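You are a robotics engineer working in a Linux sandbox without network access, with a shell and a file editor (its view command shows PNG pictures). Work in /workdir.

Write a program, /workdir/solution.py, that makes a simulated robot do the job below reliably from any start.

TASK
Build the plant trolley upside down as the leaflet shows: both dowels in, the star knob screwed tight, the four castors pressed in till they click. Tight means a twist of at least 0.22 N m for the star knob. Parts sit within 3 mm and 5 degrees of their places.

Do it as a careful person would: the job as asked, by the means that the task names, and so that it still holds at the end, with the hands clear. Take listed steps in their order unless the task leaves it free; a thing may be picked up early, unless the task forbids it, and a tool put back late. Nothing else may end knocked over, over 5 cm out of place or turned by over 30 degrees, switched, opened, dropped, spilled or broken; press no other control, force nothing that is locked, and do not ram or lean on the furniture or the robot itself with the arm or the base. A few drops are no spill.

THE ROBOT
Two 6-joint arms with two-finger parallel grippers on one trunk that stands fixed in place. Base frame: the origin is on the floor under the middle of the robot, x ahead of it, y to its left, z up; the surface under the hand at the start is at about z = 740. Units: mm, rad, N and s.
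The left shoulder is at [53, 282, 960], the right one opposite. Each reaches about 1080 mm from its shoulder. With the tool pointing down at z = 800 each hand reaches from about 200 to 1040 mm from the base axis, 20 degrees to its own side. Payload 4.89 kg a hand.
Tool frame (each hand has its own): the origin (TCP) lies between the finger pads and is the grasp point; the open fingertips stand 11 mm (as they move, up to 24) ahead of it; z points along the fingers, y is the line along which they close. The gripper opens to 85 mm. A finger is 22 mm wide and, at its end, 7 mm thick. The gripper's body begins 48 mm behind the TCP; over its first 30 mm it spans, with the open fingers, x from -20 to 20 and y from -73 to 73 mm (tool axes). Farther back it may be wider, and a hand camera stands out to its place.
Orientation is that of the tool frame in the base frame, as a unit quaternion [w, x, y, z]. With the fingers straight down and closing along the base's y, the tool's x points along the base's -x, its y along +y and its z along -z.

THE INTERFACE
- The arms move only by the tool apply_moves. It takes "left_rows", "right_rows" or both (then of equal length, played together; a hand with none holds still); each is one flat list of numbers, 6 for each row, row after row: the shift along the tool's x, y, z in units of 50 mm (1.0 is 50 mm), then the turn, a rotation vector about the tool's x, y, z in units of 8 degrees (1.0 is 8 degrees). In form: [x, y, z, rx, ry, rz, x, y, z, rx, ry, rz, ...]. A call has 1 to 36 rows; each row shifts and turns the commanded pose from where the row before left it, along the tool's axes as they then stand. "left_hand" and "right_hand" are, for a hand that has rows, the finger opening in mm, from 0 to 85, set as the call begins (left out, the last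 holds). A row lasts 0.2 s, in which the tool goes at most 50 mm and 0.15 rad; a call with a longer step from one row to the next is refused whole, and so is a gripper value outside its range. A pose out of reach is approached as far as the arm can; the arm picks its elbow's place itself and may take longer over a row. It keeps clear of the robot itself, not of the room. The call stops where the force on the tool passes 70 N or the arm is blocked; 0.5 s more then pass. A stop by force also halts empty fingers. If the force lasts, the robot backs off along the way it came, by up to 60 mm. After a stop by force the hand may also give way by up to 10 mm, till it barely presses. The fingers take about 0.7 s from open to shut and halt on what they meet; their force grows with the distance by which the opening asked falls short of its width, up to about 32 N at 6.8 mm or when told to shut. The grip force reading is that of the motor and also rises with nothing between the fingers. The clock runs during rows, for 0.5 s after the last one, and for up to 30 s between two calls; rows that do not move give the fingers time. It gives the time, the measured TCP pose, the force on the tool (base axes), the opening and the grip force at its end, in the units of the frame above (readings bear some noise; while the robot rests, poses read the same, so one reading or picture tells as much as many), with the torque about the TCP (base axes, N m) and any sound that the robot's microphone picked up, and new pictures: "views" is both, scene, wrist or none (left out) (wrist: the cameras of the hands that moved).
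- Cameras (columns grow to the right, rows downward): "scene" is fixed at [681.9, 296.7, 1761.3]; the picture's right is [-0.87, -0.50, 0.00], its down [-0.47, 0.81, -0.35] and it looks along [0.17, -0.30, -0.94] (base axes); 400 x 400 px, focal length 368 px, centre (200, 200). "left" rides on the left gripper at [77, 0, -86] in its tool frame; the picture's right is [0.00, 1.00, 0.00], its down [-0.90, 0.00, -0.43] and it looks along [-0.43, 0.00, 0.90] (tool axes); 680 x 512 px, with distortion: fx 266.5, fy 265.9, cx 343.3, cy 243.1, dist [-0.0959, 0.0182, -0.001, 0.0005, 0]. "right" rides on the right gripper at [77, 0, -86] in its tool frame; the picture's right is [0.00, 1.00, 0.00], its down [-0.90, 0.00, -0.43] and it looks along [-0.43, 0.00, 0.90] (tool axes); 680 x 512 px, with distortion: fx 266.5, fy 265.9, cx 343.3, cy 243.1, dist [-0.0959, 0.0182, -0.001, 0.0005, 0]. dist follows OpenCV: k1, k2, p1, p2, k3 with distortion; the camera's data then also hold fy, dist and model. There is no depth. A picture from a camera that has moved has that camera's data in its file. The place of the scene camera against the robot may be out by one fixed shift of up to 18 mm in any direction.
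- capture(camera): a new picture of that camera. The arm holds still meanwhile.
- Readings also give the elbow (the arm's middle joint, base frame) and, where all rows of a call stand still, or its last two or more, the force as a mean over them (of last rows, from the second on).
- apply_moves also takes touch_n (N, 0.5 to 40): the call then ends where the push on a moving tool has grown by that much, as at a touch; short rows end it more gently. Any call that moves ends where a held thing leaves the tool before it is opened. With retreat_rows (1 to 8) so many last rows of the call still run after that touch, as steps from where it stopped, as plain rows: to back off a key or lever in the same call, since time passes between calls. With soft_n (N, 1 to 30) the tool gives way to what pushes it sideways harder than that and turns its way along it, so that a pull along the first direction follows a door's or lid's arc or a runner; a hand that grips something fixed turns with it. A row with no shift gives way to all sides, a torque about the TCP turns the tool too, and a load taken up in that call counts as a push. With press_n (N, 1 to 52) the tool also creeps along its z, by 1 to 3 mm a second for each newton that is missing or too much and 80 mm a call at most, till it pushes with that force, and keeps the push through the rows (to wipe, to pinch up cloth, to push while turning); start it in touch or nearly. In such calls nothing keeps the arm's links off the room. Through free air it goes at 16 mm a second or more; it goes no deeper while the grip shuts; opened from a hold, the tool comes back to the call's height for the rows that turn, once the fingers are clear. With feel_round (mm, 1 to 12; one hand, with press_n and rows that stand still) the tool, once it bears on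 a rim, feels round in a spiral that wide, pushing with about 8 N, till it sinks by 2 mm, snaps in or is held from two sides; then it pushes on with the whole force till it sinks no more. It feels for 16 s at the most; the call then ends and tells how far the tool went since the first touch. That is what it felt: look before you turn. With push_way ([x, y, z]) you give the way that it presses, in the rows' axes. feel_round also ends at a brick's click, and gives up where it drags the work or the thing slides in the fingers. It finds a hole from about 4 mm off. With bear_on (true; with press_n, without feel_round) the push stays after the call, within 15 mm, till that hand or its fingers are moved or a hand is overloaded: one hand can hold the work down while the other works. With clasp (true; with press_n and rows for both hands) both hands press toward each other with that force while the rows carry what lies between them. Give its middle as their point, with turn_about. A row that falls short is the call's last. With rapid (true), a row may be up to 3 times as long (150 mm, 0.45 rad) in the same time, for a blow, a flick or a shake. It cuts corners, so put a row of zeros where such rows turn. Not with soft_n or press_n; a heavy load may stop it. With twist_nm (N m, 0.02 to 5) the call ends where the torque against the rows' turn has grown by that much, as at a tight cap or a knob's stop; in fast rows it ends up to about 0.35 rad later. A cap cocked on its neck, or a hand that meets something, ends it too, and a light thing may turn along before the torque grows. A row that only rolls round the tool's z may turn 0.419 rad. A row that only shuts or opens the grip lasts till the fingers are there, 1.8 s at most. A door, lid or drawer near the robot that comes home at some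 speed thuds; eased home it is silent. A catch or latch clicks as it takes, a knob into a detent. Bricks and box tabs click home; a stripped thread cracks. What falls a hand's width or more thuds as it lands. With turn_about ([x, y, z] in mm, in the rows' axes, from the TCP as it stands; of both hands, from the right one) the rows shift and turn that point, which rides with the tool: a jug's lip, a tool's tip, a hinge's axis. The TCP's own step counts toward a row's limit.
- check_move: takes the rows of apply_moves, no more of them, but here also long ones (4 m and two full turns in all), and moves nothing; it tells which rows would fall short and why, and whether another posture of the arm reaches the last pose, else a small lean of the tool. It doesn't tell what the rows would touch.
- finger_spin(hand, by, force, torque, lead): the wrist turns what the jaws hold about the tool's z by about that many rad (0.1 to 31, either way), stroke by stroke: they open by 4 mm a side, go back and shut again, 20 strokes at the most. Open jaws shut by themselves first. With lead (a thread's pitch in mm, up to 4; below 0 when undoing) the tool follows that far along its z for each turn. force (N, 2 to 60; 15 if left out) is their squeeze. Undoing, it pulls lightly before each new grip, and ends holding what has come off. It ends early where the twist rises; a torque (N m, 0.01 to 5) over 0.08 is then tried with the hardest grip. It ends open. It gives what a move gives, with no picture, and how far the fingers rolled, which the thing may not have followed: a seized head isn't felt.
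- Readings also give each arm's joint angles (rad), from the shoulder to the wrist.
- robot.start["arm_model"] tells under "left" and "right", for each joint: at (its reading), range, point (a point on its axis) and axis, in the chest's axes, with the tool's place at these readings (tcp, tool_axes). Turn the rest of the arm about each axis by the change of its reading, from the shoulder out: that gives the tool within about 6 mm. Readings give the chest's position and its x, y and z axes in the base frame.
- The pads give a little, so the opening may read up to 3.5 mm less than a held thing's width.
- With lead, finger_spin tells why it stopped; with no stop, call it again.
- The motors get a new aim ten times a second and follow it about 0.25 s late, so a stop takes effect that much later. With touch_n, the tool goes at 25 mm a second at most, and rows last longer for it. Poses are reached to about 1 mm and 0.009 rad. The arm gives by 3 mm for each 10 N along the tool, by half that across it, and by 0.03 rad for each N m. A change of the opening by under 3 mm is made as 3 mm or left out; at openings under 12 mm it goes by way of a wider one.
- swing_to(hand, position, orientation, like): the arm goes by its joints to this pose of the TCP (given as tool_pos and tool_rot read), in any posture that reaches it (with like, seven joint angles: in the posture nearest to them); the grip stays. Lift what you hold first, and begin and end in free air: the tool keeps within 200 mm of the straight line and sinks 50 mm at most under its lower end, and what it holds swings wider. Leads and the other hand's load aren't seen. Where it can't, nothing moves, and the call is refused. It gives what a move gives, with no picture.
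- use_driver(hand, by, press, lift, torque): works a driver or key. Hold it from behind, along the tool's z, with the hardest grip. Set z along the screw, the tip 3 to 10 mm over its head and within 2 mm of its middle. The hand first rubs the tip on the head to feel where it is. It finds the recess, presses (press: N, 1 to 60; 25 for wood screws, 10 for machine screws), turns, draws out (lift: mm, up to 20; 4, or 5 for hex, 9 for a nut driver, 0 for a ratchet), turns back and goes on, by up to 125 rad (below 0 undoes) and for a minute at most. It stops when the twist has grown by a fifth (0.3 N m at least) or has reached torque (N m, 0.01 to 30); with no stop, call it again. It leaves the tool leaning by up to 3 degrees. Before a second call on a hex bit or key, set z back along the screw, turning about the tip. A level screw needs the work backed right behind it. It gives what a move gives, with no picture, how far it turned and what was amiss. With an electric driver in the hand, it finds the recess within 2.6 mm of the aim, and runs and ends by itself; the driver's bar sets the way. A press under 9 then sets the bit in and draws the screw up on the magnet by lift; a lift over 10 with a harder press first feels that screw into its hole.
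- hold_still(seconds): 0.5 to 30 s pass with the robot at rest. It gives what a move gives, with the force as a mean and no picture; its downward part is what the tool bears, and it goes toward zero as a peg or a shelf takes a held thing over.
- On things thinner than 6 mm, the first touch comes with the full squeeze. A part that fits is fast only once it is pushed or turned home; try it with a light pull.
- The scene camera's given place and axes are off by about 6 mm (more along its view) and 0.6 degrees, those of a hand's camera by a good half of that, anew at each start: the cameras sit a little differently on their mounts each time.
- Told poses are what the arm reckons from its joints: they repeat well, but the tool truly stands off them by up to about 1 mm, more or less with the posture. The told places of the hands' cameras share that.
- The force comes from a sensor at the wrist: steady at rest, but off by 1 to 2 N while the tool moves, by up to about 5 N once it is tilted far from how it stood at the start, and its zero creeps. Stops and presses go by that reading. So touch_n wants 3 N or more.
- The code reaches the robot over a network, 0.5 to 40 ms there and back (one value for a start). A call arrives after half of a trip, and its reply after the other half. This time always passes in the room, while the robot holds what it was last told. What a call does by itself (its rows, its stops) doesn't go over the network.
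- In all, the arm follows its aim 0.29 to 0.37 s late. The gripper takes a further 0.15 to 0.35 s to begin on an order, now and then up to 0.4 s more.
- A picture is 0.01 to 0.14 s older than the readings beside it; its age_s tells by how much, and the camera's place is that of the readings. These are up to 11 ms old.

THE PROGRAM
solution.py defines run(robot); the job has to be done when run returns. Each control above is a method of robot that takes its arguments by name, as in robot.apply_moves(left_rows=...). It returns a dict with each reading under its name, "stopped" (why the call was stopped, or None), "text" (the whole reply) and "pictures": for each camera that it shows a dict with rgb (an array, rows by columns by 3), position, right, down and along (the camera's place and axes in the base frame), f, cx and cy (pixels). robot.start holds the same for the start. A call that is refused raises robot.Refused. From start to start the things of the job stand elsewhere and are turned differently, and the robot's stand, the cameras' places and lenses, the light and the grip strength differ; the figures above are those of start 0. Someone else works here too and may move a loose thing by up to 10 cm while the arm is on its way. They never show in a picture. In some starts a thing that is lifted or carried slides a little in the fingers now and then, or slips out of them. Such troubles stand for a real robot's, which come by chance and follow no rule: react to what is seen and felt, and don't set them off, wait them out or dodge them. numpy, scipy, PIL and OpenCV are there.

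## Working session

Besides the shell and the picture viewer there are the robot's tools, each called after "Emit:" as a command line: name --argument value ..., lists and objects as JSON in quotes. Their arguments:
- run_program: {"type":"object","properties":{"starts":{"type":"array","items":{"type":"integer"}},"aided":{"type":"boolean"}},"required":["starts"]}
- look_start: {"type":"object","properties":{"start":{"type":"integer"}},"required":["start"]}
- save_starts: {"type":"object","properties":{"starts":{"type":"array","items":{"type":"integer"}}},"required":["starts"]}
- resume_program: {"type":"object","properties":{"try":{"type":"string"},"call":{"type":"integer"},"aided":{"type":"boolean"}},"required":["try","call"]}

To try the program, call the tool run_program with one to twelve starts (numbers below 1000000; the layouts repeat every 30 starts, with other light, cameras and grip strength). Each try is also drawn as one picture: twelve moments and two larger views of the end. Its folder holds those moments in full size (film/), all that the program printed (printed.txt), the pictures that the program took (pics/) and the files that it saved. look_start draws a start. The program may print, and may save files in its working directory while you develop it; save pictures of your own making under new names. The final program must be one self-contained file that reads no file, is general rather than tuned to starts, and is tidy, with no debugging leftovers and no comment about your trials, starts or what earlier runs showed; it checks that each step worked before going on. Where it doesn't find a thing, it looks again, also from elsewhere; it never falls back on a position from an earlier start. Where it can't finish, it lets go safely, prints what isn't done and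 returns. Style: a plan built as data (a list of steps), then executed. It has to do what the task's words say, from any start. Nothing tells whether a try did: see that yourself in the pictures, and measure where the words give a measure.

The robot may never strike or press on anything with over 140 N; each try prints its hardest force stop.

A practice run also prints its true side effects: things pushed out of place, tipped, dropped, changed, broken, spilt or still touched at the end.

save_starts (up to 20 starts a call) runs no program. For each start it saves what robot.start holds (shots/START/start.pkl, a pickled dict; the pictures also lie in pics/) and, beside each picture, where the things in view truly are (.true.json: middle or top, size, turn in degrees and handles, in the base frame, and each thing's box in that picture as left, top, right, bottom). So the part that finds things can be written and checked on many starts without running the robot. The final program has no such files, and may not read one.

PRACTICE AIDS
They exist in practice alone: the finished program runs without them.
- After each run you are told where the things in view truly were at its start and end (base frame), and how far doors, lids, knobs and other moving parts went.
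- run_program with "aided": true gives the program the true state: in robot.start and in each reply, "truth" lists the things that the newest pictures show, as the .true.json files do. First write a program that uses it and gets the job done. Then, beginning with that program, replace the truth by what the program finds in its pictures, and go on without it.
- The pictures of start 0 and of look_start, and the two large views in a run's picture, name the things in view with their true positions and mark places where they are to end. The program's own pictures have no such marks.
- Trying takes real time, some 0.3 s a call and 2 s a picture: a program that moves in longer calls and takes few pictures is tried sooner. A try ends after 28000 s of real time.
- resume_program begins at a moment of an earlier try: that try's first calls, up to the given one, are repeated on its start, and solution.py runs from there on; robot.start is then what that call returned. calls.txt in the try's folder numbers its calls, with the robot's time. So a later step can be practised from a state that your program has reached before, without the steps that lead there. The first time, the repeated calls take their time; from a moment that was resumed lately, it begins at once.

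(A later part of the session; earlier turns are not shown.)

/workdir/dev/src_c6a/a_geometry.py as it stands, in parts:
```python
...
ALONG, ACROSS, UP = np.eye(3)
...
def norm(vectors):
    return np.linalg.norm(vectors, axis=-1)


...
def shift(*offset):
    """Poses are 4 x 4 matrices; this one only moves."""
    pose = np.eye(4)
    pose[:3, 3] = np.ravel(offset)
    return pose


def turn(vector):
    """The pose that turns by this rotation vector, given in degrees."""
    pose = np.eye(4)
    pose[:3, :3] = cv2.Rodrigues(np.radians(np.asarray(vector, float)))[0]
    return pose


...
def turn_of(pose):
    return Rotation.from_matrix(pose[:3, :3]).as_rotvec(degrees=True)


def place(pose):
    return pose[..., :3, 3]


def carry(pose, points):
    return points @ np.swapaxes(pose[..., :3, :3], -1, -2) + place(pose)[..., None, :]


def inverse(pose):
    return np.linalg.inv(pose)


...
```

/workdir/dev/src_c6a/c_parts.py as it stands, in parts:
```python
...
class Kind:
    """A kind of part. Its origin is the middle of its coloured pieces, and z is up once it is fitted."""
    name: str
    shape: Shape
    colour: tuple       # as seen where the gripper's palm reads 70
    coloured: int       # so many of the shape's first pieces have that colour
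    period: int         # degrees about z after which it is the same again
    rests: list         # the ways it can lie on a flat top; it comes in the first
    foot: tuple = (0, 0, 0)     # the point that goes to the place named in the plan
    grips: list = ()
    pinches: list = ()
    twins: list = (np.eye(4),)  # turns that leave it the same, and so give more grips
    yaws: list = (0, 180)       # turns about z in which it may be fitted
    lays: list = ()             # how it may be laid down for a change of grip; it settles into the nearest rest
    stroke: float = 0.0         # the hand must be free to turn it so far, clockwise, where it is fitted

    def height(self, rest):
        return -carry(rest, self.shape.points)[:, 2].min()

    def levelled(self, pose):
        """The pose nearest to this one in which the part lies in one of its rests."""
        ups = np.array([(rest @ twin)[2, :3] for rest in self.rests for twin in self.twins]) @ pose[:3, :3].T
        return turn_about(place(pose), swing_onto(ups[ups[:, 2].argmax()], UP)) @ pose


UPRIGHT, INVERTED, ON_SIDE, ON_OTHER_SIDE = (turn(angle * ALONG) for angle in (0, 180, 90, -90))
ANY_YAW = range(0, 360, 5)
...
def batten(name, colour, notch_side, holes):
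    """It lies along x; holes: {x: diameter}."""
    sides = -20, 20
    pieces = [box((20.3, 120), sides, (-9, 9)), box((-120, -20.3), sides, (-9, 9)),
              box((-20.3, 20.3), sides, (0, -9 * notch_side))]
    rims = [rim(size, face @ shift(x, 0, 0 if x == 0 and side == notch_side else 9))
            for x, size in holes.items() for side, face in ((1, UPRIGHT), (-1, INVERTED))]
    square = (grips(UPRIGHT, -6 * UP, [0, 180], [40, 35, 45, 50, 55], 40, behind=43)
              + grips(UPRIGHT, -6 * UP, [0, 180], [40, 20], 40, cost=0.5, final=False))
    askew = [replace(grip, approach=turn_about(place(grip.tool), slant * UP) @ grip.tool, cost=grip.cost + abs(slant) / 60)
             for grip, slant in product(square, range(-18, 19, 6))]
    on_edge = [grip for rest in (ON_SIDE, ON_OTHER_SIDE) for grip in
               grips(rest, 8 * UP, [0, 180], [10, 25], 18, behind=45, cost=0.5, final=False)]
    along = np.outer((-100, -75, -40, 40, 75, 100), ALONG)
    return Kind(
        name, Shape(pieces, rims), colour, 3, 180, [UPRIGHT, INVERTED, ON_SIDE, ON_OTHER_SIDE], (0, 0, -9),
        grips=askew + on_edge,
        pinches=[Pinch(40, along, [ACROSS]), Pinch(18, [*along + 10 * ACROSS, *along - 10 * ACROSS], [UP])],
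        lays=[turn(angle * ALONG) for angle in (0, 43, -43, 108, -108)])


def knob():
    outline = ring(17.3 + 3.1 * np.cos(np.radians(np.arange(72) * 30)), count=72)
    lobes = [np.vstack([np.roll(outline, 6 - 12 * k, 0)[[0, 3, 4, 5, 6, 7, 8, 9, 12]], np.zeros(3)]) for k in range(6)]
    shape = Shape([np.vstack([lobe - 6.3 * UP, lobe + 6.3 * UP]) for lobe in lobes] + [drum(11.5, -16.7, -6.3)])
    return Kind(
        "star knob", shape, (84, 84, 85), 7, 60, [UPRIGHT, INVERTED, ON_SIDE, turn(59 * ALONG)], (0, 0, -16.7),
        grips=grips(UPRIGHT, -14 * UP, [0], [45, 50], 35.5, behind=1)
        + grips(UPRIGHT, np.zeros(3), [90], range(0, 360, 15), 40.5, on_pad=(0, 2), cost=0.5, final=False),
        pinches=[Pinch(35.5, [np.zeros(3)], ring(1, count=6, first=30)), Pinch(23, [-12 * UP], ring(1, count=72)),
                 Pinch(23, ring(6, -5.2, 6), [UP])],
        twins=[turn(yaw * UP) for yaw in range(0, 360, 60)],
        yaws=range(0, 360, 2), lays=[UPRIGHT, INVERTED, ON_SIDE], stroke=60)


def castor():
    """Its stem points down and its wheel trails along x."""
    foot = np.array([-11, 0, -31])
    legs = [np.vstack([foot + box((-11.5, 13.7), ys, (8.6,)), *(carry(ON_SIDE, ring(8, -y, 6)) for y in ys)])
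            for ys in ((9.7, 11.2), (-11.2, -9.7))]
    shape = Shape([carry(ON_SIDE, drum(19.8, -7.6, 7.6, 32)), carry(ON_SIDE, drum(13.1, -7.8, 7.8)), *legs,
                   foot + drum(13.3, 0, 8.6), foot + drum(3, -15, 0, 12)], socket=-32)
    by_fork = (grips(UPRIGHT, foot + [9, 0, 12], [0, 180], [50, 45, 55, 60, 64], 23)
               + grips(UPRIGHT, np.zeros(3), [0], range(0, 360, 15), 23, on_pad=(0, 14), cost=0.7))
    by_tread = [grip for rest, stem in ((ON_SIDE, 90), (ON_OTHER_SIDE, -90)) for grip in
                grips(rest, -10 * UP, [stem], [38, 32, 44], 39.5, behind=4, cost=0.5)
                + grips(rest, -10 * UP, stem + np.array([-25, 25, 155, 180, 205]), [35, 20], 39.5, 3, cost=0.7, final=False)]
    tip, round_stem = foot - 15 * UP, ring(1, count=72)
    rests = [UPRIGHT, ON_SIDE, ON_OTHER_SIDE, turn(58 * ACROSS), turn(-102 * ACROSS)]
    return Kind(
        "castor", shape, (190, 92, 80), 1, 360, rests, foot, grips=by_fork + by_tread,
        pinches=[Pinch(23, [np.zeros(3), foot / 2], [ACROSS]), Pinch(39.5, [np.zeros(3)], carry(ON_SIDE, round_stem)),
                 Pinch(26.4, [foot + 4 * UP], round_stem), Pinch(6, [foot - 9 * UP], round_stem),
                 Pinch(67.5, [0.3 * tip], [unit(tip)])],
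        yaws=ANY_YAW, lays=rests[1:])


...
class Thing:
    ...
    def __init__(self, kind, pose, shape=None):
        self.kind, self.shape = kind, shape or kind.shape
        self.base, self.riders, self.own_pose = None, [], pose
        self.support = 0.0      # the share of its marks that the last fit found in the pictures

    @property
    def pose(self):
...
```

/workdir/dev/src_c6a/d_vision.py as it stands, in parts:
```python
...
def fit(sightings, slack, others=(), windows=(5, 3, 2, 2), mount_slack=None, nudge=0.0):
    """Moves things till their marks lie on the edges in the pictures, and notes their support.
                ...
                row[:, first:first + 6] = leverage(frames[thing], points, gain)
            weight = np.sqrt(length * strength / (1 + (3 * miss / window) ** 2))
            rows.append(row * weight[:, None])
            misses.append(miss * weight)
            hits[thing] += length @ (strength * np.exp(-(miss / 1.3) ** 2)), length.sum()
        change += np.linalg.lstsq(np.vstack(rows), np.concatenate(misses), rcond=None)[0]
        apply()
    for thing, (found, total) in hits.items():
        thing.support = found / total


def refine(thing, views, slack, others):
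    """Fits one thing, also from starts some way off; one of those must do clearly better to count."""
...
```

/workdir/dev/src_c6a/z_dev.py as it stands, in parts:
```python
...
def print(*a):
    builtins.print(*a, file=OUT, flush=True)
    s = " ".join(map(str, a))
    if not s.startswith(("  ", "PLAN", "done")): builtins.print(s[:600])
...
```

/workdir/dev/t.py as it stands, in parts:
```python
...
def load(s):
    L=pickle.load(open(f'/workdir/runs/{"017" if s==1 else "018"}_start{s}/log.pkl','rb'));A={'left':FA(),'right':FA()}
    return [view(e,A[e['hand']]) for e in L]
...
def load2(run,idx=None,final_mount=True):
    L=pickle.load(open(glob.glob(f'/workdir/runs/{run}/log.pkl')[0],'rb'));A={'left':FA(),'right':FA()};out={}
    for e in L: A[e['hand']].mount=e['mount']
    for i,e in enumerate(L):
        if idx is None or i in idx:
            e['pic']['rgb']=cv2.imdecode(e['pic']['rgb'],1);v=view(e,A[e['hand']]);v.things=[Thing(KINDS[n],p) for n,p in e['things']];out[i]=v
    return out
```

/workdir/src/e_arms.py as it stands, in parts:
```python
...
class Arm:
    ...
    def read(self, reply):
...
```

View /tmp/m.png

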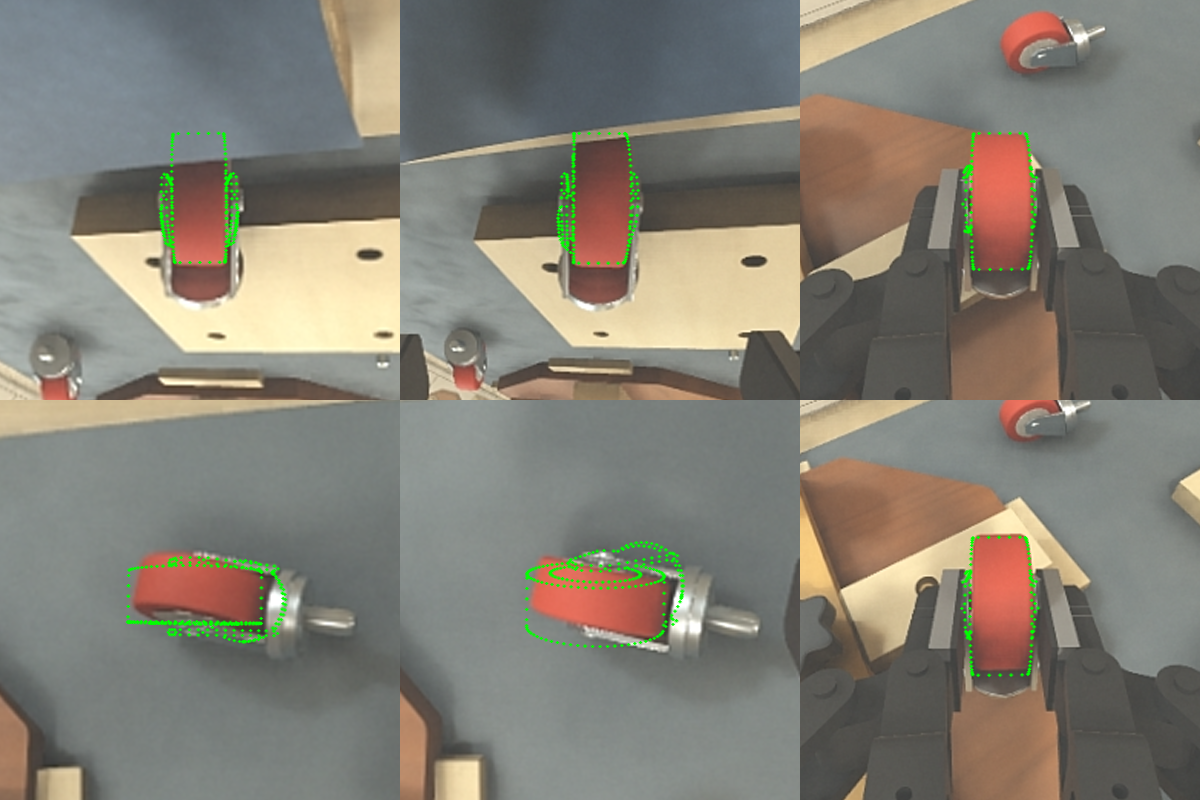

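```bash
cd /workdir && sed -n '/done: lay the lower/,/done: lay the upper/p' runs/028_start24/dev.txt | grep -v " work d" | sed -e 's/the force on the tool.*/TOUCH/' -e 's/er\[[^]]*\] //' | cut -c1-200; grep -h -B8 -A6 "did not get" runs/028_start18/dev.txt | cut -c1-200
```

```text
done: lay the lower batten over stud and dowels
PLAN upper batten [934.5 388.5 772.9] left cost 0.60 w 40 play 20.0 gc 0.3 askew 18 | az 18 lean 40 cam 0.6 spare 224 roll -170 -> [964.2  40.7 777.8] az 0 lean 40 cam 0.6 spare 109 roll -165 
  v49 located upper batten at [934.5 388.5 773.1] yaw 0.0 tilt 0.0 sup 0.96 | err [-0.5  0.5 -0.9] true yaw 0.0 tilt 0
  [206 380s] l jaws=0 p[885.9 388.7 793. ] e[0.4 0.1 1.6] F[3.1 1.3 2.7]  gap 40.0 spare 223 roll -170  
lay the upper batten across it: PRACTICE DROP of the upper batten near [926.1 206.5 813.5]
  [210 386s] l  p[878.6 200.8 865.4] e[0.4 1.3 1.7] F[ 2.3  1.1 -0.1]  gap 70.1 spare 198 roll -166  
PLAN upper batten [952.6 265.3 771.3] left cost 0.61 w 40 play 20.0 gc 0.0 askew 0 | az 13 lean 40 cam 0.6 spare 184 roll -165 -> [964.2  40.7 777.8] az 0 lean 40 cam 0.6 spare 109 roll -165 
  v53 located upper batten at [952.9 264.9 772.5] yaw 13.3 tilt 0.0 sup 0.71 | err [22.9  5.9 -0.5] true yaw 13.0 tilt 1 <<<<
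  [224 408s] l jaws=0 p[905.7 253.5 790.5] e[ 0.4 -0.1 -0.2] F[2.3 1.6 0. ]  gap 40.0 spare 183 roll -166  
  v54 hold d[ 0.5 -0.5  0.8  0.1  0.6 -0.2] upper batten at [919.5  41.2 829.3] yaw 0.3 tilt 0.3 sup 0.69 | err [24.5  0.2 -0.7] true yaw 0.0 tilt 0 <<<<
  v55 hold d[-0.7  0.  -0.1 -0.  -0.5  0. ] upper batten at [962.9  40.7 810.9] yaw -0.1 tilt 0.8 sup 0.71 | err [23.9  0.7 -2.1] true yaw 0.0 tilt 0 <<<<
  [233 419s] l touch_n=5 p[915.8  39.6 822.1] e[0. 0. 0.] F[ 3.   1.4 -0.6]  gap 40.0 spare 110 roll -165 TOUCH
  [235 424s] l press_n=8 p[914.6  39.7 814.3] e[0. 0. 0.] F[3.3 1.3 1.1]  gap 40.0 spare 117 roll -166 it sank and bears again, or is held from two sides; the commanded pose is now the measured 
  [236 426s] l touch_n=5 p[914.6  39.7 814.3] e[0. 0. 0.] F[3.6 1.1 0.6]  gap 40.0 spare 117 roll -166 TOUCH
  [238 443s] l press_n=8 p[910.7  38.8 812.9] e[-3.9 -0.9  0.6] F[ 0.  -2.4  6.4]  gap 40.0 spare 122 roll -167  
  [239 445s] l  p[912.1  41.4 845. ] e[1.4 2.6 1.5] F[ 3.2  1.3 -1.6]  gap 40.0 spare 122 roll -167  
  v56 hold d[-2.8 -0.1 -1.6 -0.   7.6  0.1] upper batten at [918.4  40.7 835.8] yaw 0.1 tilt 7.8 sup 0.65 | err [23.4  0.7  1.8] true yaw 0.0 tilt 8 <<<<
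  v57 hold d[ 0.3  0.2  0.1 -0.1  0.2  0.2] upper batten at [964.7  40.3 812.6] yaw 0.2 tilt 0.3 sup 0.73 | err [23.7  0.3 -1.4] true yaw 0.0 tilt 0 <<<<
  [246 453s] l touch_n=5 p[919.   40.7 822.3] e[0. 0. 0.] F[ 2.1  1.2 -0.9]  gap 40.0 spare 92 roll -164 TOUCH
  [248 456s] l press_n=8 p[918.   41.  815.5] e[0. 0. 0.] F[2.1 1.5 1.8]  gap 40.0 spare 96 roll -165 it sank and bears again, or is held from two sides; the commanded pose is now the measured 
  [249 458s] l touch_n=5 p[917.8  41.  815.3] e[0. 0. 0.] F[1.9 1.4 0.8]  gap 40.0 spare 97 roll -165 TOUCH
  [251 475s] l press_n=8 p[914.7  36.9 814.2] e[-3.1 -4.1  0.9] F[2.7 0.1 5.5]  gap 40.0 spare 97 roll -163  
  v58 hold d[-2.1 -0.2 -0.1  0.  10.1 -0. ] upper batten at [919.7  41.5 837.5] yaw 0.3 tilt 10.0 sup 0.79 | err [24.7  0.5  3.5] true yaw 0.0 tilt 10 <<<<
lay the upper batten across it: the upper batten has slid too far in the fingers
  v59 hold d[ 5.4  0.2  8.3 -0.  -2.1  0. ] upper batten at [689.5   0.1 764.4] yaw 0.2 tilt 2.1 sup 0.70 | err [33.5  1.1 -2.6] true yaw 0.0 tilt 2 <<<<
  [262 491s] l touch_n=5 p[630.7  -0.4 772.8] e[0. 0. 0.] F[1.4 0.7 0. ]  gap 40.0 spare 293 roll -153 TOUCH
PLAN upper batten [682.9  -0.2 748. ] left cost 0.03 w 40 play 20.0 gc 0.0 askew 0 | az -0 lean 40 cam 0.6 spare 317 roll -155 -> [964.5  41.1 778.1] az 0 lean 40 cam 0.6 spare 109 roll -165 
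  v61 located upper batten at [681.6  -0.1 747.2] yaw -0.3 tilt 0.0 sup 0.65 | err [31.6  0.9 -1.8] true yaw 0.0 tilt 0 <<<<
  [274 508s] l jaws=0 p[632.5   0.4 765.6] e[-0.   0.2  0.1] F[2.9 1.6 2.9]  gap 40.0 spare 319 roll -154  
  v62 hold d[-0.2 -0.2 -0.4 -0.  -0.3  0. ] upper batten at [918.8  41.2 831.1] yaw -0.0 tilt 0.2 sup 0.72 | err [30.8  0.2 -1.9] true yaw 0.0 tilt 0 <<<<
  v63 hold d[ 0.2 -0.3 -0.3  0.1  0.1 -0.1] upper batten at [965.1  41.7 813.6] yaw 0.2 tilt 0.5 sup 0.69 | err [31.1  0.7 -1.4] true yaw 0.0 tilt 1 <<<<
  [283 520s] l touch_n=5 p[917.6  40.5 821.9] e[0. 0. 0.] F[3.2 1.3 0. ]  gap 40.0 spare 110 roll -165 TOUCH
  [285 538s] l press_n=8 p[913.5  43.  814.2] e[-4.1  2.5 -5.7] F[-1.3 -2.1  6.7]  gap 40.0 spare 118 roll -168  
  [286 539s] l touch_n=5 p[913.9  43.7 814.7] e[0. 0. 0.] F[1.3 0.3 1.1]  gap 40.0 spare 117 roll -167 TOUCH
  [288 556s] l press_n=8 p[910.8  42.4 813.4] e[-3.1 -1.3  0.7] F[ 4.  -0.1  6. ]  gap 40.0 spare 117 roll -165  
  v64 hold d[-6.6  0.2  4.8 -0.   9.7  0. ] upper batten at [921.7  41.5 830.5] yaw -0.2 tilt 9.6 sup 0.65 | err [29.7  0.5  3.5] true yaw 0.0 tilt 10 <<<<
  v65 hold d[ 0.5 -0.  -0.2 -0.   0.2  0. ] upper batten at [967.1  41.5 812.7] yaw -0.1 tilt 0.3 sup 0.70 | err [31.1  0.5 -1.3] true yaw 0.0 tilt 0 <<<<
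  [297 567s] l touch_n=5 p[919.4  41.3 829.1] e[0. 0. 0.] F[ 2.1  1.3 -1.4]  gap 40.0 spare 87 roll -165 TOUCH
  [299 585s] l press_n=8 p[918.5  36.8 821.7] e[-0.9 -4.5 -5.4] F[3.6 0.9 7.1]  gap 40.0 spare 88 roll -164  
  [300 586s] l touch_n=5 p[918.2  36.8 821.7] e[0. 0. 0.] F[2.1 1.5 0.2]  gap 40.0 spare 88 roll -164 TOUCH
  [302 604s] l press_n=8 p[916.4  35.  820.9] e[-1.8 -1.8  1.2] F[5.2 1.5 6.6]  gap 40.0 spare 88 roll -162  
  v66 hold d[-8.7  0.1 -2.3 -0.  11.1  0. ] upper batten at [916.1  41.5 836.6] yaw 0.3 tilt 10.7 sup 0.75 | err [25.1  0.5  3.6] true yaw 0.0 tilt 11 <<<<
lay the upper batten across it: the upper batten has slid too far in the fingers
  v67 hold d[-0.2 -0.3  0.1  0.  -0.1  0. ] upper batten at [682.3  -0.3 771.7] yaw 0.1 tilt 0.4 sup 0.72 | err [25.3  0.7 -1.3] true yaw 0.0 tilt 1 <<<<
  [312 618s] l touch_n=5 p[646.1  -0.  773.7] e[0.3 0.5 1.9] F[0.6 1.2 3.5]  gap 40.0 spare 269 roll -153  
PLAN upper batten [682.8   0.6 747.9] left cost 0.03 w 40 play 20.0 gc 0.0 askew 0 | az -0 lean 40 cam 0.6 spare 317 roll -154 -> [966.   41.4 777.9] az 0 lean 40 cam 0.6 spare 108 roll -165 
  v69 located upper batten at [680.8   0.9 747.7] yaw 0.2 tilt 0.0 sup 0.74 | err [23.8  0.9 -1.3] true yaw 0.0 tilt 0 <<<<
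  [325 637s] l jaws=0 p[631.6   0.8 765.7] e[-0.2 -0.  -0.3] F[2.8 1.1 0.3]  gap 40.0 spare 319 roll -154  
  v70 hold d[ 0.1 -0.2  0.1 -0.   0.1  0.1] upper batten at [920.6  41.3 829.4] yaw 0.2 tilt 0.1 sup 0.71 | err [23.6  0.3 -1.6] true yaw 0.0 tilt 0 <<<<
  v71 hold d[ 0.2 -0.4  0.3  0.   0.2  0. ] upper batten at [966.4  41.6 812.9] yaw 0.2 tilt 0.2 sup 0.70 | err [24.4  0.6 -1.1] true yaw 0.0 tilt 0 <<<<
  [334 649s] l touch_n=5 p[915.9  40.7 821.5] e[0. 0. 0.] F[ 2.7  1.2 -1.2]  gap 40.0 spare 110 roll -165 TOUCH
  [336 654s] l press_n=8 p[914.6  40.2 813.9] e[0. 0. 0.] F[3.9 1.  2.5]  gap 40.0 spare 113 roll -165 it sank and bears again, or is held from two sides; the commanded pose is now the measured 
  [337 655s] l touch_n=5 p[914.5  40.2 813.9] e[0. 0. 0.] F[2.8 1.2 1.4]  gap 40.0 spare 113 roll -165 TOUCH
  [339 672s] l press_n=8 p[911.7  37.  812.8] e[-2.8 -3.2  0.9] F[ 3.8 -0.5  5.9]  gap 40.0 spare 115 roll -165  
  v72 hold d[-17.4   0.1  -8.3   0.    7.7  -0.2] upper batten at [904.9  41.6 831. ] yaw 0.2 tilt 7.8 sup 0.71 | err [7.9 0.6 0. ] true yaw 0.0 tilt 9 <<<<
lay the upper batten across it: the upper batten has slid too far in the fingers
  v73 hold d[-9.3  0.2 -1.4 -0.   0.6  0.1] upper batten at [674.8  -0.2 766.7] yaw -0.1 tilt 0.7 sup 0.92 | err [-0.2  0.8 -1.3] true yaw 0.0 tilt 1
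  [348 685s] l touch_n=5 p[661.2  -0.4 771.9] e[ 0.6 -0.1  1.9] F[2.4 1.6 3. ]  gap 40.0 spare 285 roll -155  
PLAN upper batten [682.2  -0.6 747.9] left cost 0.03 w 40 play 20.0 gc 0.0 askew 0 | az -0 lean 40 cam 0.6 spare 317 roll -154 -> [966.   41.5 777.8] az 0 lean 40 cam 0.6 spare 108 roll -165 
  v75 located upper batten at [682.7  -0.  747.6] yaw -0.1 tilt 0.0 sup 0.93 | err [-0.3  1.  -1.4] true yaw 0.0 tilt 0
  [361 704s] l jaws=0 p[633.6   0.  766. ] e[-0.2 -0.   0.1] F[3.2 1.8 1.3]  gap 40.0 spare 317 roll -154  
  v76 hold d[ 0.4 -0.5  0.1 -0.   0.   0.1] upper batten at [921.   42.3 829.8] yaw 0.4 tilt 0.3 sup 0.89 | err [ 0.   0.3 -1.2] true yaw 0.0 tilt 0
  v77 hold d[-0.1 -0.3  0.2  0.   0.2  0.1] upper batten at [965.5  42.5 812.6] yaw 0.4 tilt 0.4 sup 0.87 | err [-0.5  0.5 -1.4] true yaw 0.0 tilt 0
  [370 718s] l touch_n=5 p[916.7  40.1 795.8] e[0. 0. 0.] F[3.  1.8 1.3]  gap 40.0 spare 109 roll -165 TOUCH
  [371 719s] l  p[916.7  40.1 795.7] e[0.  0.  5.9] F[1.5 2.4 9.5]  gap 40.0 spare 109 roll -165  
  [372 720s] l  p[916.7  40.1 795.6] e[0.  0.  7.4] F[ 1.7  2.7 10.8]  gap 40.0 spare 109 roll -166  
  v79 located upper batten at [966.   40.6 777.7] yaw -0.2 tilt 0.0 sup 0.95 | err [-1.   0.6 -1.3] true yaw 0.0 tilt 0
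done: lay the upper batten across it
  v100 work d[0.  0.1 0. ] lower batten at [966.5  42.1 779.3] yaw 90.5 tilt 0.0 sup 0.94 | err [-0.5  1.1  0.3] true yaw -90.0 tilt 0
  [541 1138s] r touch_n=5 p[963.9 -78.1 826.7] e[ 0.1 -0.6  2.2] er[ 0.1 -0.1  0.2] F[ 1.9 -1.4  1.6]  gap 22.8 spare 37 roll -107  
  [542 1139s] r  p[963.8 -78.8 825. ] e[ 0.  -1.2 14.8] er[ 0.6 -0.5  0.3] F[-2.4 -3.  23.7]  gap 22.8 spare 38 roll -107  snap
  [543 1141s] r  p[963.9 -78.4 825.2] e[ 0.1 -0.8  0.7] er[ 0.2 -0.2  0.3] F[ 3.1 -3.   0.8]  gap 22.8 spare 37 roll -107  snap
  v102 located castor at [965.1 -70.  821.9] yaw -99.2 tilt 0.0 sup 0.78 | err [-0.6 -0.8  2.8] true yaw -99.0 tilt 0 <<<<
PLAN castor [1009.5 -188.5  766.6] right cost 4.23 w 39.5 play 20.0 gc 0.7 askew 0 | az 54 lean 35 cam 0.6 spare 49 roll -130 -> [ 717.5 -100.   753.3] az 65 lean 35 cam 0.6 spare 300 roll -125 LAY DO
  v104 located castor at [1009.6 -188.8  767.4] yaw 168.4 tilt 90.0 sup 0.76 | err [ 0.1  0.9 -0.6] true yaw 167.0 tilt 94
  [557 1164s] r jaws=0 p[1005.6 -194.1  782.5] e[0.2 0.2 0.4] er[ 0.1  0.  -0.1] F[ 0.7 -0.9 -0.1]  gap 48.4 spare 50 roll -131  
press in the castors: the fingers did not get the castor as meant
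PLAN castor [1006.8 -185.1  767.7] right cost 4.58 w 67.5 play 20 gc 0.9 askew 3 | az -8 lean 30 cam 0.5 spare 59 roll 167 -> [717.5 100.  753.3] az 13 lean 30 cam 0.5 spare 196 roll 165 LAY DOWN
  v108 located castor at [1006.7 -185.7  766.8] yaw 162.1 tilt 90.0 sup 0.76 | err [-0.2  1.1 -1.2] true yaw 161.0 tilt 94
  [573 1199s] r jaws=0 p[1001.2 -199.2  775.1] e[-0.4  0.2  1.4] er[ 0.4 -0.1 -0.3] F[ 1.1 -1.   3.7]  gap 67.6 spare 60 roll 167  
  v109 hold d[-0.3 -0.7 -0.3  0.1 -0.1 -0.3] castor at [717.7 101.6 775.2] yaw -179.9 tilt 90.2 sup 0.53 | err [-1.1  1.5 -0.8] true yaw -178.0 tilt 95
  [580 1211s] r touch_n=5 p[716.7  84.8 760.1] e[-0.3  0.1  1.6] er[0.1 0.2 0.1] F[ 0.5 -1.7  3.5]  gap 67.6 spare 196 roll 165  
PLAN castor [717.1 100.3 752. ] left cost 1.12 w 39.5 play 20.0 gc 0.5 askew 0 | az -90 lean 38 cam -0.6 spare 254 roll -87 -> [856.6  46.9 819.5] az 60 lean 52 cam 0.8 spare 40 roll -90 
```

```bash
cd /workdir && python - <<'E'
from dev.sub import *
sub("c_parts.py", '''    yaws: list = (0, 180) ''', '''    lookalikes: list = ()       # moves that leave most of its outline in place, and so may deceive a fit
    yaws: list = (0, 180) ''')
sub("c_parts.py", '''        lays=[turn(angle * ALONG) for angle in (0, 43, -43, 108, -108)])''', '''        lookalikes=[shift(x, 0, 0) @ flip for flip in (UPRIGHT, INVERTED) for x in range(-54, 55, 9)],
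        lays=[turn(angle * ALONG) for angle in (0, 43, -43, 108, -108)])''')
sub("c_parts.py", '''        twins=[turn(yaw * UP) for yaw in range(0, 360, 60)],''', '''        twins=[turn(yaw * UP) for yaw in range(0, 360, 60)], lookalikes=[INVERTED],''')
sub("c_parts.py", '''        yaws=ANY_YAW, lays=rests[1:])''', '''        lookalikes=[flip @ turn(angle * ACROSS) for flip in (UPRIGHT, INVERTED) for angle in range(0, 360, 15)],
        yaws=ANY_YAW, lays=rests[1:])''')
sub("c_parts.py", '''        self.support = 0.0      # the share of its marks that the last fit found in the pictures
''', '''        self.support = 0.0      # the share of its marks that the last fit found in the pictures
        self.shown = 0.0        # the weight of all the marks that it looked for
''')
sub("d_vision.py", '''        thing.support = found / total
''', '''        thing.support, thing.shown = found / total, total
''')
E
cat > dev/e14.py <<'E'
exec(open('/workdir/dev/t.py').read())
import re,os
NAMES = {"castor": "stem castor"}
TC = {"star knob": (0, 0, -5.2), "castor": (-2.25, 0, -13.1)}
def err(thing,truth):
    c = carry(thing.pose, np.array([TC.get(thing.kind.name, (0, 0, 0))], float))[0]
    t=[x for x in truth if x["name"] == NAMES.get(thing.kind.name, thing.kind.name)]
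    return min([norm(np.array(x["centre"]) - c) for x in t] or [-1])
out=[]
for run in sys.argv[1:]:
    txt=open(f'/workdir/runs/{run}/dev.txt').read()
    V=load2(run)
    for m in re.finditer(r'v(\d+) (located|hold d\[[^]]*\]) (castor|upper batten|lower batten|star knob) at \[([^]]*)\]',txt):
        i=int(m[1]);held=m[2]!='located';at=np.array(m[4].split(),float)
        v=V[i];views=[v] if held else [V[i-1],v]
        c=[t for t in v.things if t.kind.name==m[3]];t=min(c,key=lambda t:norm(t.at-at))
        others=[] if held else v.things
        v.arm.pose=v.hand.pose; v.arm.load=t if held else None
        slack=[4,.2,4,.1,5,.15] if held else [4]*6
        refine(t,views,slack,others)
        if held: refine(t,views,slack,others)
        start=t.pose;R=[]
        for L in [np.eye(4),*t.kind.lookalikes]:
            t.pose=start@L;fit([(t,w) for w in views],{t:slack},others,(5,3,2))
            d=inverse(start)@t.pose
            R.append((t.support,t.shown,err(t,v.e['truth']),norm(place(d)),norm(turn_of(d)),carry(t.pose,t.shape.points)[:,2].min()))
        v.arm.load=None
        out.append((run,i,held,m[3],np.array(R)))
pickle.dump(out,open(f'/tmp/la_{sys.argv[1]}.pkl','wb'))
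E
(time python dev/e14.py 028_start24 027_start12 027_start16 027_start21 027_start22) 2>&1 | tail -4 & (python dev/e14.py 028_start18 028_start20 028_start25 027_start17 027_start23 2>&1 | tail -4); wait
```

```text
real	2m6.343s
user	2m3.510s
sys	0m2.046s
```

```bash
cd /workdir && cat > dev/e15.py <<'E'
import pickle,glob,numpy as np
np.set_printoptions(precision=2,suppress=True,linewidth=200)
O=[x for f in glob.glob('/tmp/la_*.pkl') for x in pickle.load(open(f,'rb'))]
print(len(O))
c=0.4
for run,i,held,k,R in O:
    ev=(R[:,0]-c)*R[:,1]
    far=(R[:,3]>5)|(R[:,4]>14)
    far&=R[:,5]>735
    if not far.any(): continue
    j=np.flatnonzero(far)[ev[far].argmax()]
    base=ev[~((R[:,3]>5)|(R[:,4]>14))].max() if (~((R[:,3]>5)|(R[:,4]>14))).any() else ev[0]
    gain=(ev[j]-base)/R[0,1]
    if gain>0.0 or R[0,2]>4: print(run[2:],i,'held' if held else 'free',k[:6],f'gain {gain:.2f} sup {R[0,0]:.2f}/{R[0,1]:.0f} err {R[0,2]:.1f} -> sup {R[j,0]:.2f}/{R[j,1]:.0f} err {R[j,2]:.1f} d {R[j,3]:.0f} {R[j,4]:.0f}')
E
python dev/e15.py
```

```text
383
8_start18 98 free castor gain 0.01 sup 0.78/190 err 1.8 -> sup 0.75/211 err 9.0 d 0 180
8_start18 99 held castor gain 0.01 sup 0.73/99 err 0.7 -> sup 0.70/117 err 9.5 d 0 180
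8_start20 85 held castor gain 0.00 sup 0.76/100 err 0.7 -> sup 0.71/118 err 8.9 d 0 180
8_start20 91 held castor gain 0.00 sup 0.72/96 err 1.2 -> sup 0.70/101 err 6.9 d 0 30
8_start20 92 held castor gain 0.01 sup 0.68/99 err 1.4 -> sup 0.68/109 err 1.9 d 0 180
8_start25 68 free castor gain 0.16 sup 0.43/223 err 17.3 -> sup 0.58/290 err 1.9 d 3 104
8_start25 84 held castor gain 0.05 sup 0.72/97 err 0.8 -> sup 0.72/114 err 8.5 d 0 180
8_start25 85 held castor gain 0.03 sup 0.75/97 err 0.8 -> sup 0.73/112 err 8.6 d 0 180
8_start25 90 held castor gain 0.02 sup 0.70/98 err 1.5 -> sup 0.70/116 err 9.3 d 0 180
8_start25 91 held castor gain 0.01 sup 0.65/98 err 1.9 -> sup 0.64/116 err 8.3 d 0 180
8_start25 93 free castor gain -0.01 sup 0.72/183 err 4.5 -> sup 0.71/181 err 6.9 d 1 180
8_start25 107 held castor gain 0.01 sup 0.71/90 err 1.8 -> sup 0.66/112 err 9.7 d 0 180
8_start25 108 held castor gain 0.01 sup 0.71/90 err 1.8 -> sup 0.69/97 err 8.7 d 0 180
7_start17 57 held castor gain 0.00 sup 0.73/104 err 1.0 -> sup 0.72/107 err 6.9 d 0 30
7_start17 60 free castor gain 0.00 sup 0.74/183 err 3.7 -> sup 0.71/202 err 9.1 d 0 180
7_start23 51 held castor gain 0.01 sup 0.69/106 err 0.6 -> sup 0.70/103 err 5.2 d 0 180
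7_start23 52 held castor gain 0.01 sup 0.71/104 err 0.8 -> sup 0.73/103 err 6.1 d 0 180
7_start23 54 free castor gain 0.00 sup 0.70/196 err 1.6 -> sup 0.66/223 err 9.3 d 0 180
7_start23 56 free castor gain 0.00 sup 0.69/198 err 0.5 -> sup 0.65/228 err 8.6 d 0 180
8_start24 53 free upper  gain 0.25 sup 0.71/374 err 23.6 -> sup 0.97/368 err 0.9 d 24 0
8_start24 54 held upper  gain 0.15 sup 0.72/166 err 26.2 -> sup 0.92/151 err 1.4 d 27 0
8_start24 55 held upper  gain -0.01 sup 0.73/167 err 22.4 -> sup 0.71/168 err 30.7 d 8 0
8_start24 56 held upper  gain 0.08 sup 0.65/178 err 23.5 -> sup 0.76/164 err 6.5 d 17 0
8_start24 57 held upper  gain -0.00 sup 0.73/178 err 24.2 -> sup 0.77/159 err 1.9 d 25 1
8_start24 58 held upper  gain 0.15 sup 0.79/138 err 25.0 -> sup 0.85/165 err 0.9 d 25 0
8_start24 59 held upper  gain 0.02 sup 0.70/156 err 33.7 -> sup 0.70/168 err 6.8 d 27 0
8_start24 61 free upper  gain 0.21 sup 0.66/369 err 32.5 -> sup 0.87/365 err 1.5 d 34 2
8_start24 62 held upper  gain 0.00 sup 0.72/164 err 29.7 -> sup 0.77/145 err 2.5 d 28 0
8_start24 63 held upper  gain 0.08 sup 0.70/164 err 30.0 -> sup 0.83/143 err 1.6 d 30 0
8_start24 64 held upper  gain 0.05 sup 0.64/185 err 30.0 -> sup 0.70/175 err 19.6 d 10 0
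8_start24 65 held upper  gain 0.17 sup 0.69/181 err 34.6 -> sup 0.94/155 err 1.2 d 34 0
8_start24 66 held upper  gain 0.19 sup 0.73/153 err 25.3 -> sup 0.89/164 err 1.2 d 25 0
8_start24 67 held upper  gain -0.02 sup 0.76/151 err 30.5 -> sup 0.72/163 err 2.8 d 28 0
8_start24 69 free upper  gain 0.19 sup 0.74/368 err 23.9 -> sup 0.94/367 err 1.3 d 25 1
8_start24 70 held upper  gain 0.09 sup 0.71/165 err 24.5 -> sup 0.79/169 err 1.8 d 25 1
8_start24 71 held upper  gain 0.09 sup 0.70/164 err 25.1 -> sup 0.78/167 err 1.2 d 25 0
8_start24 72 held upper  gain 0.14 sup 0.74/165 err 7.4 -> sup 0.89/159 err 1.8 d 8 2
8_start24 99 free castor gain 0.01 sup 0.79/196 err 1.4 -> sup 0.76/215 err 8.7 d 0 180
8_start24 118 free castor gain 0.16 sup 0.64/216 err 2.8 -> sup 0.67/321 err 3.2 d 0 180
8_start24 119 held castor gain 0.24 sup 0.74/94 err 4.1 -> sup 0.74/164 err 0.7 d 0 180
8_start24 120 held castor gain 0.21 sup 0.74/104 err 4.2 -> sup 0.75/163 err 1.0 d 0 180
8_start24 121 held castor gain 0.19 sup 0.75/102 err 3.5 -> sup 0.74/164 err 1.4 d 0 180
8_start24 122 held castor gain 0.23 sup 0.73/103 err 4.5 -> sup 0.75/166 err 1.7 d 0 180
8_start24 123 held castor gain 0.27 sup 0.74/102 err 4.2 -> sup 0.78/165 err 0.9 d 0 180
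8_start24 124 held castor gain 0.16 sup 0.74/102 err 3.6 -> sup 0.71/166 err 1.3 d 0 180
8_start24 125 held castor gain 0.14 sup 0.54/103 err 2.3 -> sup 0.58/169 err 2.1 d 0 180
8_start24 127 free castor gain 0.10 sup 0.64/221 err 1.8 -> sup 0.64/312 err 2.4 d 0 179
8_start24 128 held castor gain 0.20 sup 0.77/106 err 0.9 -> sup 0.78/160 err 1.2 d 0 180
8_start24 129 held castor gain 0.18 sup 0.77/106 err 2.7 -> sup 0.77/161 err 2.0 d 0 180
8_start24 130 held castor gain 0.19 sup 0.77/106 err 2.5 -> sup 0.78/161 err 1.2 d 0 180
8_start24 131 held castor gain 0.20 sup 0.76/100 err 3.0 -> sup 0.77/155 err 1.8 d 0 180
8_start24 132 held castor gain 0.20 sup 0.77/106 err 2.5 -> sup 0.78/161 err 1.9 d 0 180
8_start24 133 held castor gain 0.06 sup 0.75/106 err 2.8 -> sup 0.71/154 err 1.3 d 0 180
8_start24 134 held castor gain 0.14 sup 0.60/100 err 1.5 -> sup 0.63/149 err 1.0 d 1 180
8_start24 136 free castor gain 0.10 sup 0.70/223 err 1.6 -> sup 0.68/311 err 1.8 d 0 180
8_start24 137 held castor gain 0.17 sup 0.76/101 err 2.1 -> sup 0.75/152 err 1.5 d 0 180
8_start24 138 held castor gain 0.12 sup 0.75/101 err 2.1 -> sup 0.71/152 err 1.0 d 0 180
8_start24 139 held castor gain 0.17 sup 0.77/101 err 2.5 -> sup 0.76/153 err 1.8 d 0 180
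8_start24 140 held castor gain 0.12 sup 0.73/104 err 2.8 -> sup 0.70/152 err 1.9 d 0 180
8_start24 141 held castor gain 0.17 sup 0.77/101 err 2.3 -> sup 0.76/153 err 1.9 d 0 180
8_start24 142 held castor gain 0.13 sup 0.75/101 err 2.1 -> sup 0.72/153 err 1.1 d 0 180
8_start24 143 held castor gain 0.16 sup 0.61/110 err 2.5 -> sup 0.65/163 err 1.3 d 1 180
8_start24 145 free castor gain 0.08 sup 0.66/224 err 1.6 -> sup 0.65/313 err 2.0 d 0 179
8_start24 146 held castor gain 0.20 sup 0.76/98 err 1.7 -> sup 0.76/151 err 0.7 d 0 180
8_start24 147 held castor gain 0.21 sup 0.75/105 err 1.5 -> sup 0.77/161 err 0.8 d 0 180
8_start24 148 held castor gain 0.21 sup 0.75/109 err 2.6 -> sup 0.77/166 err 1.6 d 0 180
8_start24 149 held castor gain 0.08 sup 0.75/106 err 3.4 -> sup 0.73/146 err 2.2 d 0 180
8_start24 150 held castor gain 0.22 sup 0.76/106 err 1.9 -> sup 0.79/160 err 1.1 d 0 180
8_start24 151 held castor gain 0.11 sup 0.76/105 err 3.1 -> sup 0.72/162 err 7.3 d 0 43
8_start24 152 held castor gain 0.16 sup 0.59/107 err 2.4 -> sup 0.63/163 err 1.7 d 1 180
8_start24 154 free castor gain 0.13 sup 0.54/222 err 5.6 -> sup 0.60/312 err 3.3 d 1 180
8_start24 156 free castor gain 0.10 sup 0.42/219 err 7.3 -> sup 0.50/262 err 10.6 d 1 16
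8_start24 158 free castor gain 0.16 sup 0.66/208 err 3.6 -> sup 0.68/307 err 4.1 d 0 180
8_start24 159 held castor gain 0.19 sup 0.75/99 err 0.9 -> sup 0.75/158 err 0.9 d 0 180
8_start24 160 held castor gain 0.16 sup 0.68/106 err 1.2 -> sup 0.72/159 err 0.7 d 0 180
8_start24 161 held castor gain 0.13 sup 0.70/101 err 2.0 -> sup 0.70/159 err 1.5 d 0 180
8_start24 162 held castor gain 0.14 sup 0.72/96 err 1.7 -> sup 0.72/151 err 1.2 d 0 180
8_start24 163 held castor gain 0.09 sup 0.70/116 err 2.0 -> sup 0.67/164 err 1.1 d 0 180
8_start24 164 held castor gain 0.05 sup 0.69/114 err 2.0 -> sup 0.64/161 err 6.9 d 1 28
8_start24 165 held castor gain 0.12 sup 0.53/105 err 2.0 -> sup 0.58/161 err 2.2 d 0 180
8_start24 167 free castor gain 0.01 sup 0.55/247 err 12.7 -> sup 0.53/293 err 2.0 d 1 178
8_start24 169 free castor gain 0.26 sup 0.60/239 err 18.4 -> sup 0.73/323 err 0.8 d 0 179
8_start24 173 free castor gain 0.08 sup 0.52/376 err 11.5 -> sup 0.57/425 err 11.1 d 1 179
8_start24 174 held castor gain 0.02 sup 0.58/195 err 0.6 -> sup 0.61/195 err 6.0 d 0 180
8_start24 176 free castor gain -0.03 sup 0.65/186 err 9.2 -> sup 0.62/234 err 5.4 d 4 180
8_start24 177 held castor gain 0.01 sup 0.74/106 err 8.5 -> sup 0.76/107 err 1.5 d 0 180
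8_start24 178 held castor gain 0.02 sup 0.74/97 err 9.4 -> sup 0.74/101 err 5.8 d 0 15
8_start24 179 held castor gain 0.06 sup 0.67/109 err 15.3 -> sup 0.71/126 err 3.1 d 0 180
8_start24 181 free castor gain 0.06 sup 0.07/253 err 36.4 -> sup 0.10/225 err 37.4 d 1 179
7_start12 51 held castor gain 0.03 sup 0.41/119 err 16.9 -> sup 0.49/125 err 11.0 d 2 180
7_start12 52 held castor gain 0.04 sup 0.60/129 err 12.7 -> sup 0.73/108 err 8.0 d 0 180
7_start12 53 held castor gain 0.05 sup 0.61/112 err 9.6 -> sup 0.63/128 err 0.8 d 0 44
7_start12 55 free castor gain 0.01 sup 0.26/224 err 27.4 -> sup 0.26/204 err 28.1 d 2 14
7_start12 60 held castor gain 0.02 sup 0.65/98 err 0.9 -> sup 0.67/106 err 7.3 d 0 31
7_start12 61 held castor gain 0.01 sup 0.73/99 err 1.3 -> sup 0.73/102 err 6.6 d 0 29
7_start12 66 held castor gain 0.00 sup 0.68/96 err 1.1 -> sup 0.67/106 err 7.5 d 0 31
7_start12 67 held castor gain 0.03 sup 0.62/100 err 0.8 -> sup 0.64/105 err 7.4 d 0 29
7_start16 51 held castor gain 0.00 sup 0.74/98 err 1.8 -> sup 0.70/112 err 9.2 d 0 180
7_start16 52 held castor gain 0.01 sup 0.76/98 err 1.1 -> sup 0.73/111 err 8.8 d 0 180
7_start16 54 free castor gain 0.01 sup 0.76/183 err 2.0 -> sup 0.74/201 err 9.8 d 0 180
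7_start16 61 held castor gain 0.02 sup 0.70/94 err 1.4 -> sup 0.69/109 err 9.4 d 0 180
7_start16 62 held castor gain 0.01 sup 0.66/98 err 2.9 -> sup 0.54/181 err 22.0 d 1 180
7_start21 50 free castor gain 0.00 sup 0.77/186 err 1.3 -> sup 0.73/211 err 8.8 d 0 180
7_start21 51 held castor gain 0.02 sup 0.78/102 err 1.4 -> sup 0.75/117 err 9.4 d 0 180
7_start21 54 free castor gain 0.02 sup 0.78/180 err 2.1 -> sup 0.75/204 err 9.8 d 0 180
7_start21 60 free castor gain 0.01 sup 0.74/181 err 2.4 -> sup 0.72/196 err 8.8 d 0 180
7_start21 62 free castor gain 0.00 sup 0.76/189 err 1.2 -> sup 0.76/188 err 6.3 d 0 180
7_start21 64 held castor gain 0.00 sup 0.69/96 err 1.2 -> sup 0.66/109 err 9.3 d 0 180
7_start21 66 free castor gain 0.02 sup 0.78/179 err 1.8 -> sup 0.75/203 err 9.0 d 0 180
7_start22 51 held castor gain 0.03 sup 0.65/101 err 1.0 -> sup 0.64/120 err 9.5 d 0 180
7_start22 52 held castor gain 0.05 sup 0.70/100 err 0.8 -> sup 0.70/119 err 9.2 d 0 180
7_start22 57 held castor gain 0.02 sup 0.66/100 err 0.3 -> sup 0.66/108 err 7.2 d 0 31
7_start22 58 held castor gain 0.01 sup 0.64/97 err 1.1 -> sup 0.63/117 err 8.9 d 0 180
7_start22 60 free castor gain 0.00 sup 0.67/182 err 3.1 -> sup 0.68/181 err 6.2 d 0 180
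7_start22 63 held castor gain 0.02 sup 0.69/100 err 0.4 -> sup 0.66/119 err 9.3 d 0 180
7_start22 64 held castor gain 0.03 sup 0.68/94 err 1.2 -> sup 0.67/109 err 8.5 d 0 180
```

```bash
cd /workdir && cat > dev/e16.py <<'E'
import pickle,glob,numpy as np
O=[x for f in glob.glob('/tmp/la_*.pkl') for x in pickle.load(open(f,'rb'))]
for c in (0.35,0.4,0.45,0.5):
  good=[];bad=[]
  for run,i,held,k,R in O:
    ev=(R[:,0]-c)*R[:,1]; ev[1:][R[1:,5]<735]=-1e9
    j=ev[1:].argmax()+1; far=(R[j,3]>5)|(R[j,4]>14)
    gain=(ev[j]-ev[0])/R[0,1]
    wrong=R[0,2]>6 or (run=='028_start24' and 118<=i<=165)
    if wrong: good.append(gain)
    elif far: bad.append((round(gain,3),run[2:],i))
  print(c,'true fixes over .09:',np.mean(np.array(good)>.09).round(2),'over .07',np.mean(np.array(good)>.07).round(2),'worst false',sorted(bad)[-4:])
E
python dev/e16.py
```

```text
0.35 true fixes over .09: 0.73 over .07 0.82 worst false [(np.float64(0.057), '7_start12', 67), (np.float64(0.057), '7_start22', 52), (np.float64(0.061), '8_start25', 90), (np.float64(0.062), '8_start25', 84)]
0.4 true fixes over .09: 0.68 over .07 0.81 worst false [(np.float64(0.044), '7_start12', 60), (np.float64(0.047), '7_start22', 52), (np.float64(0.052), '8_start25', 90), (np.float64(0.053), '8_start25', 84)]
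0.45 true fixes over .09: 0.63 over .07 0.75 worst false [(np.float64(0.038), '7_start22', 52), (np.float64(0.039), '7_start12', 60), (np.float64(0.042), '8_start25', 90), (np.float64(0.045), '8_start25', 84)]
0.5 true fixes over .09: 0.58 over .07 0.73 worst false [(np.float64(0.028), '7_start22', 52), (np.float64(0.033), '8_start25', 90), (np.float64(0.035), '7_start12', 60), (np.float64(0.036), '8_start25', 84)]
```

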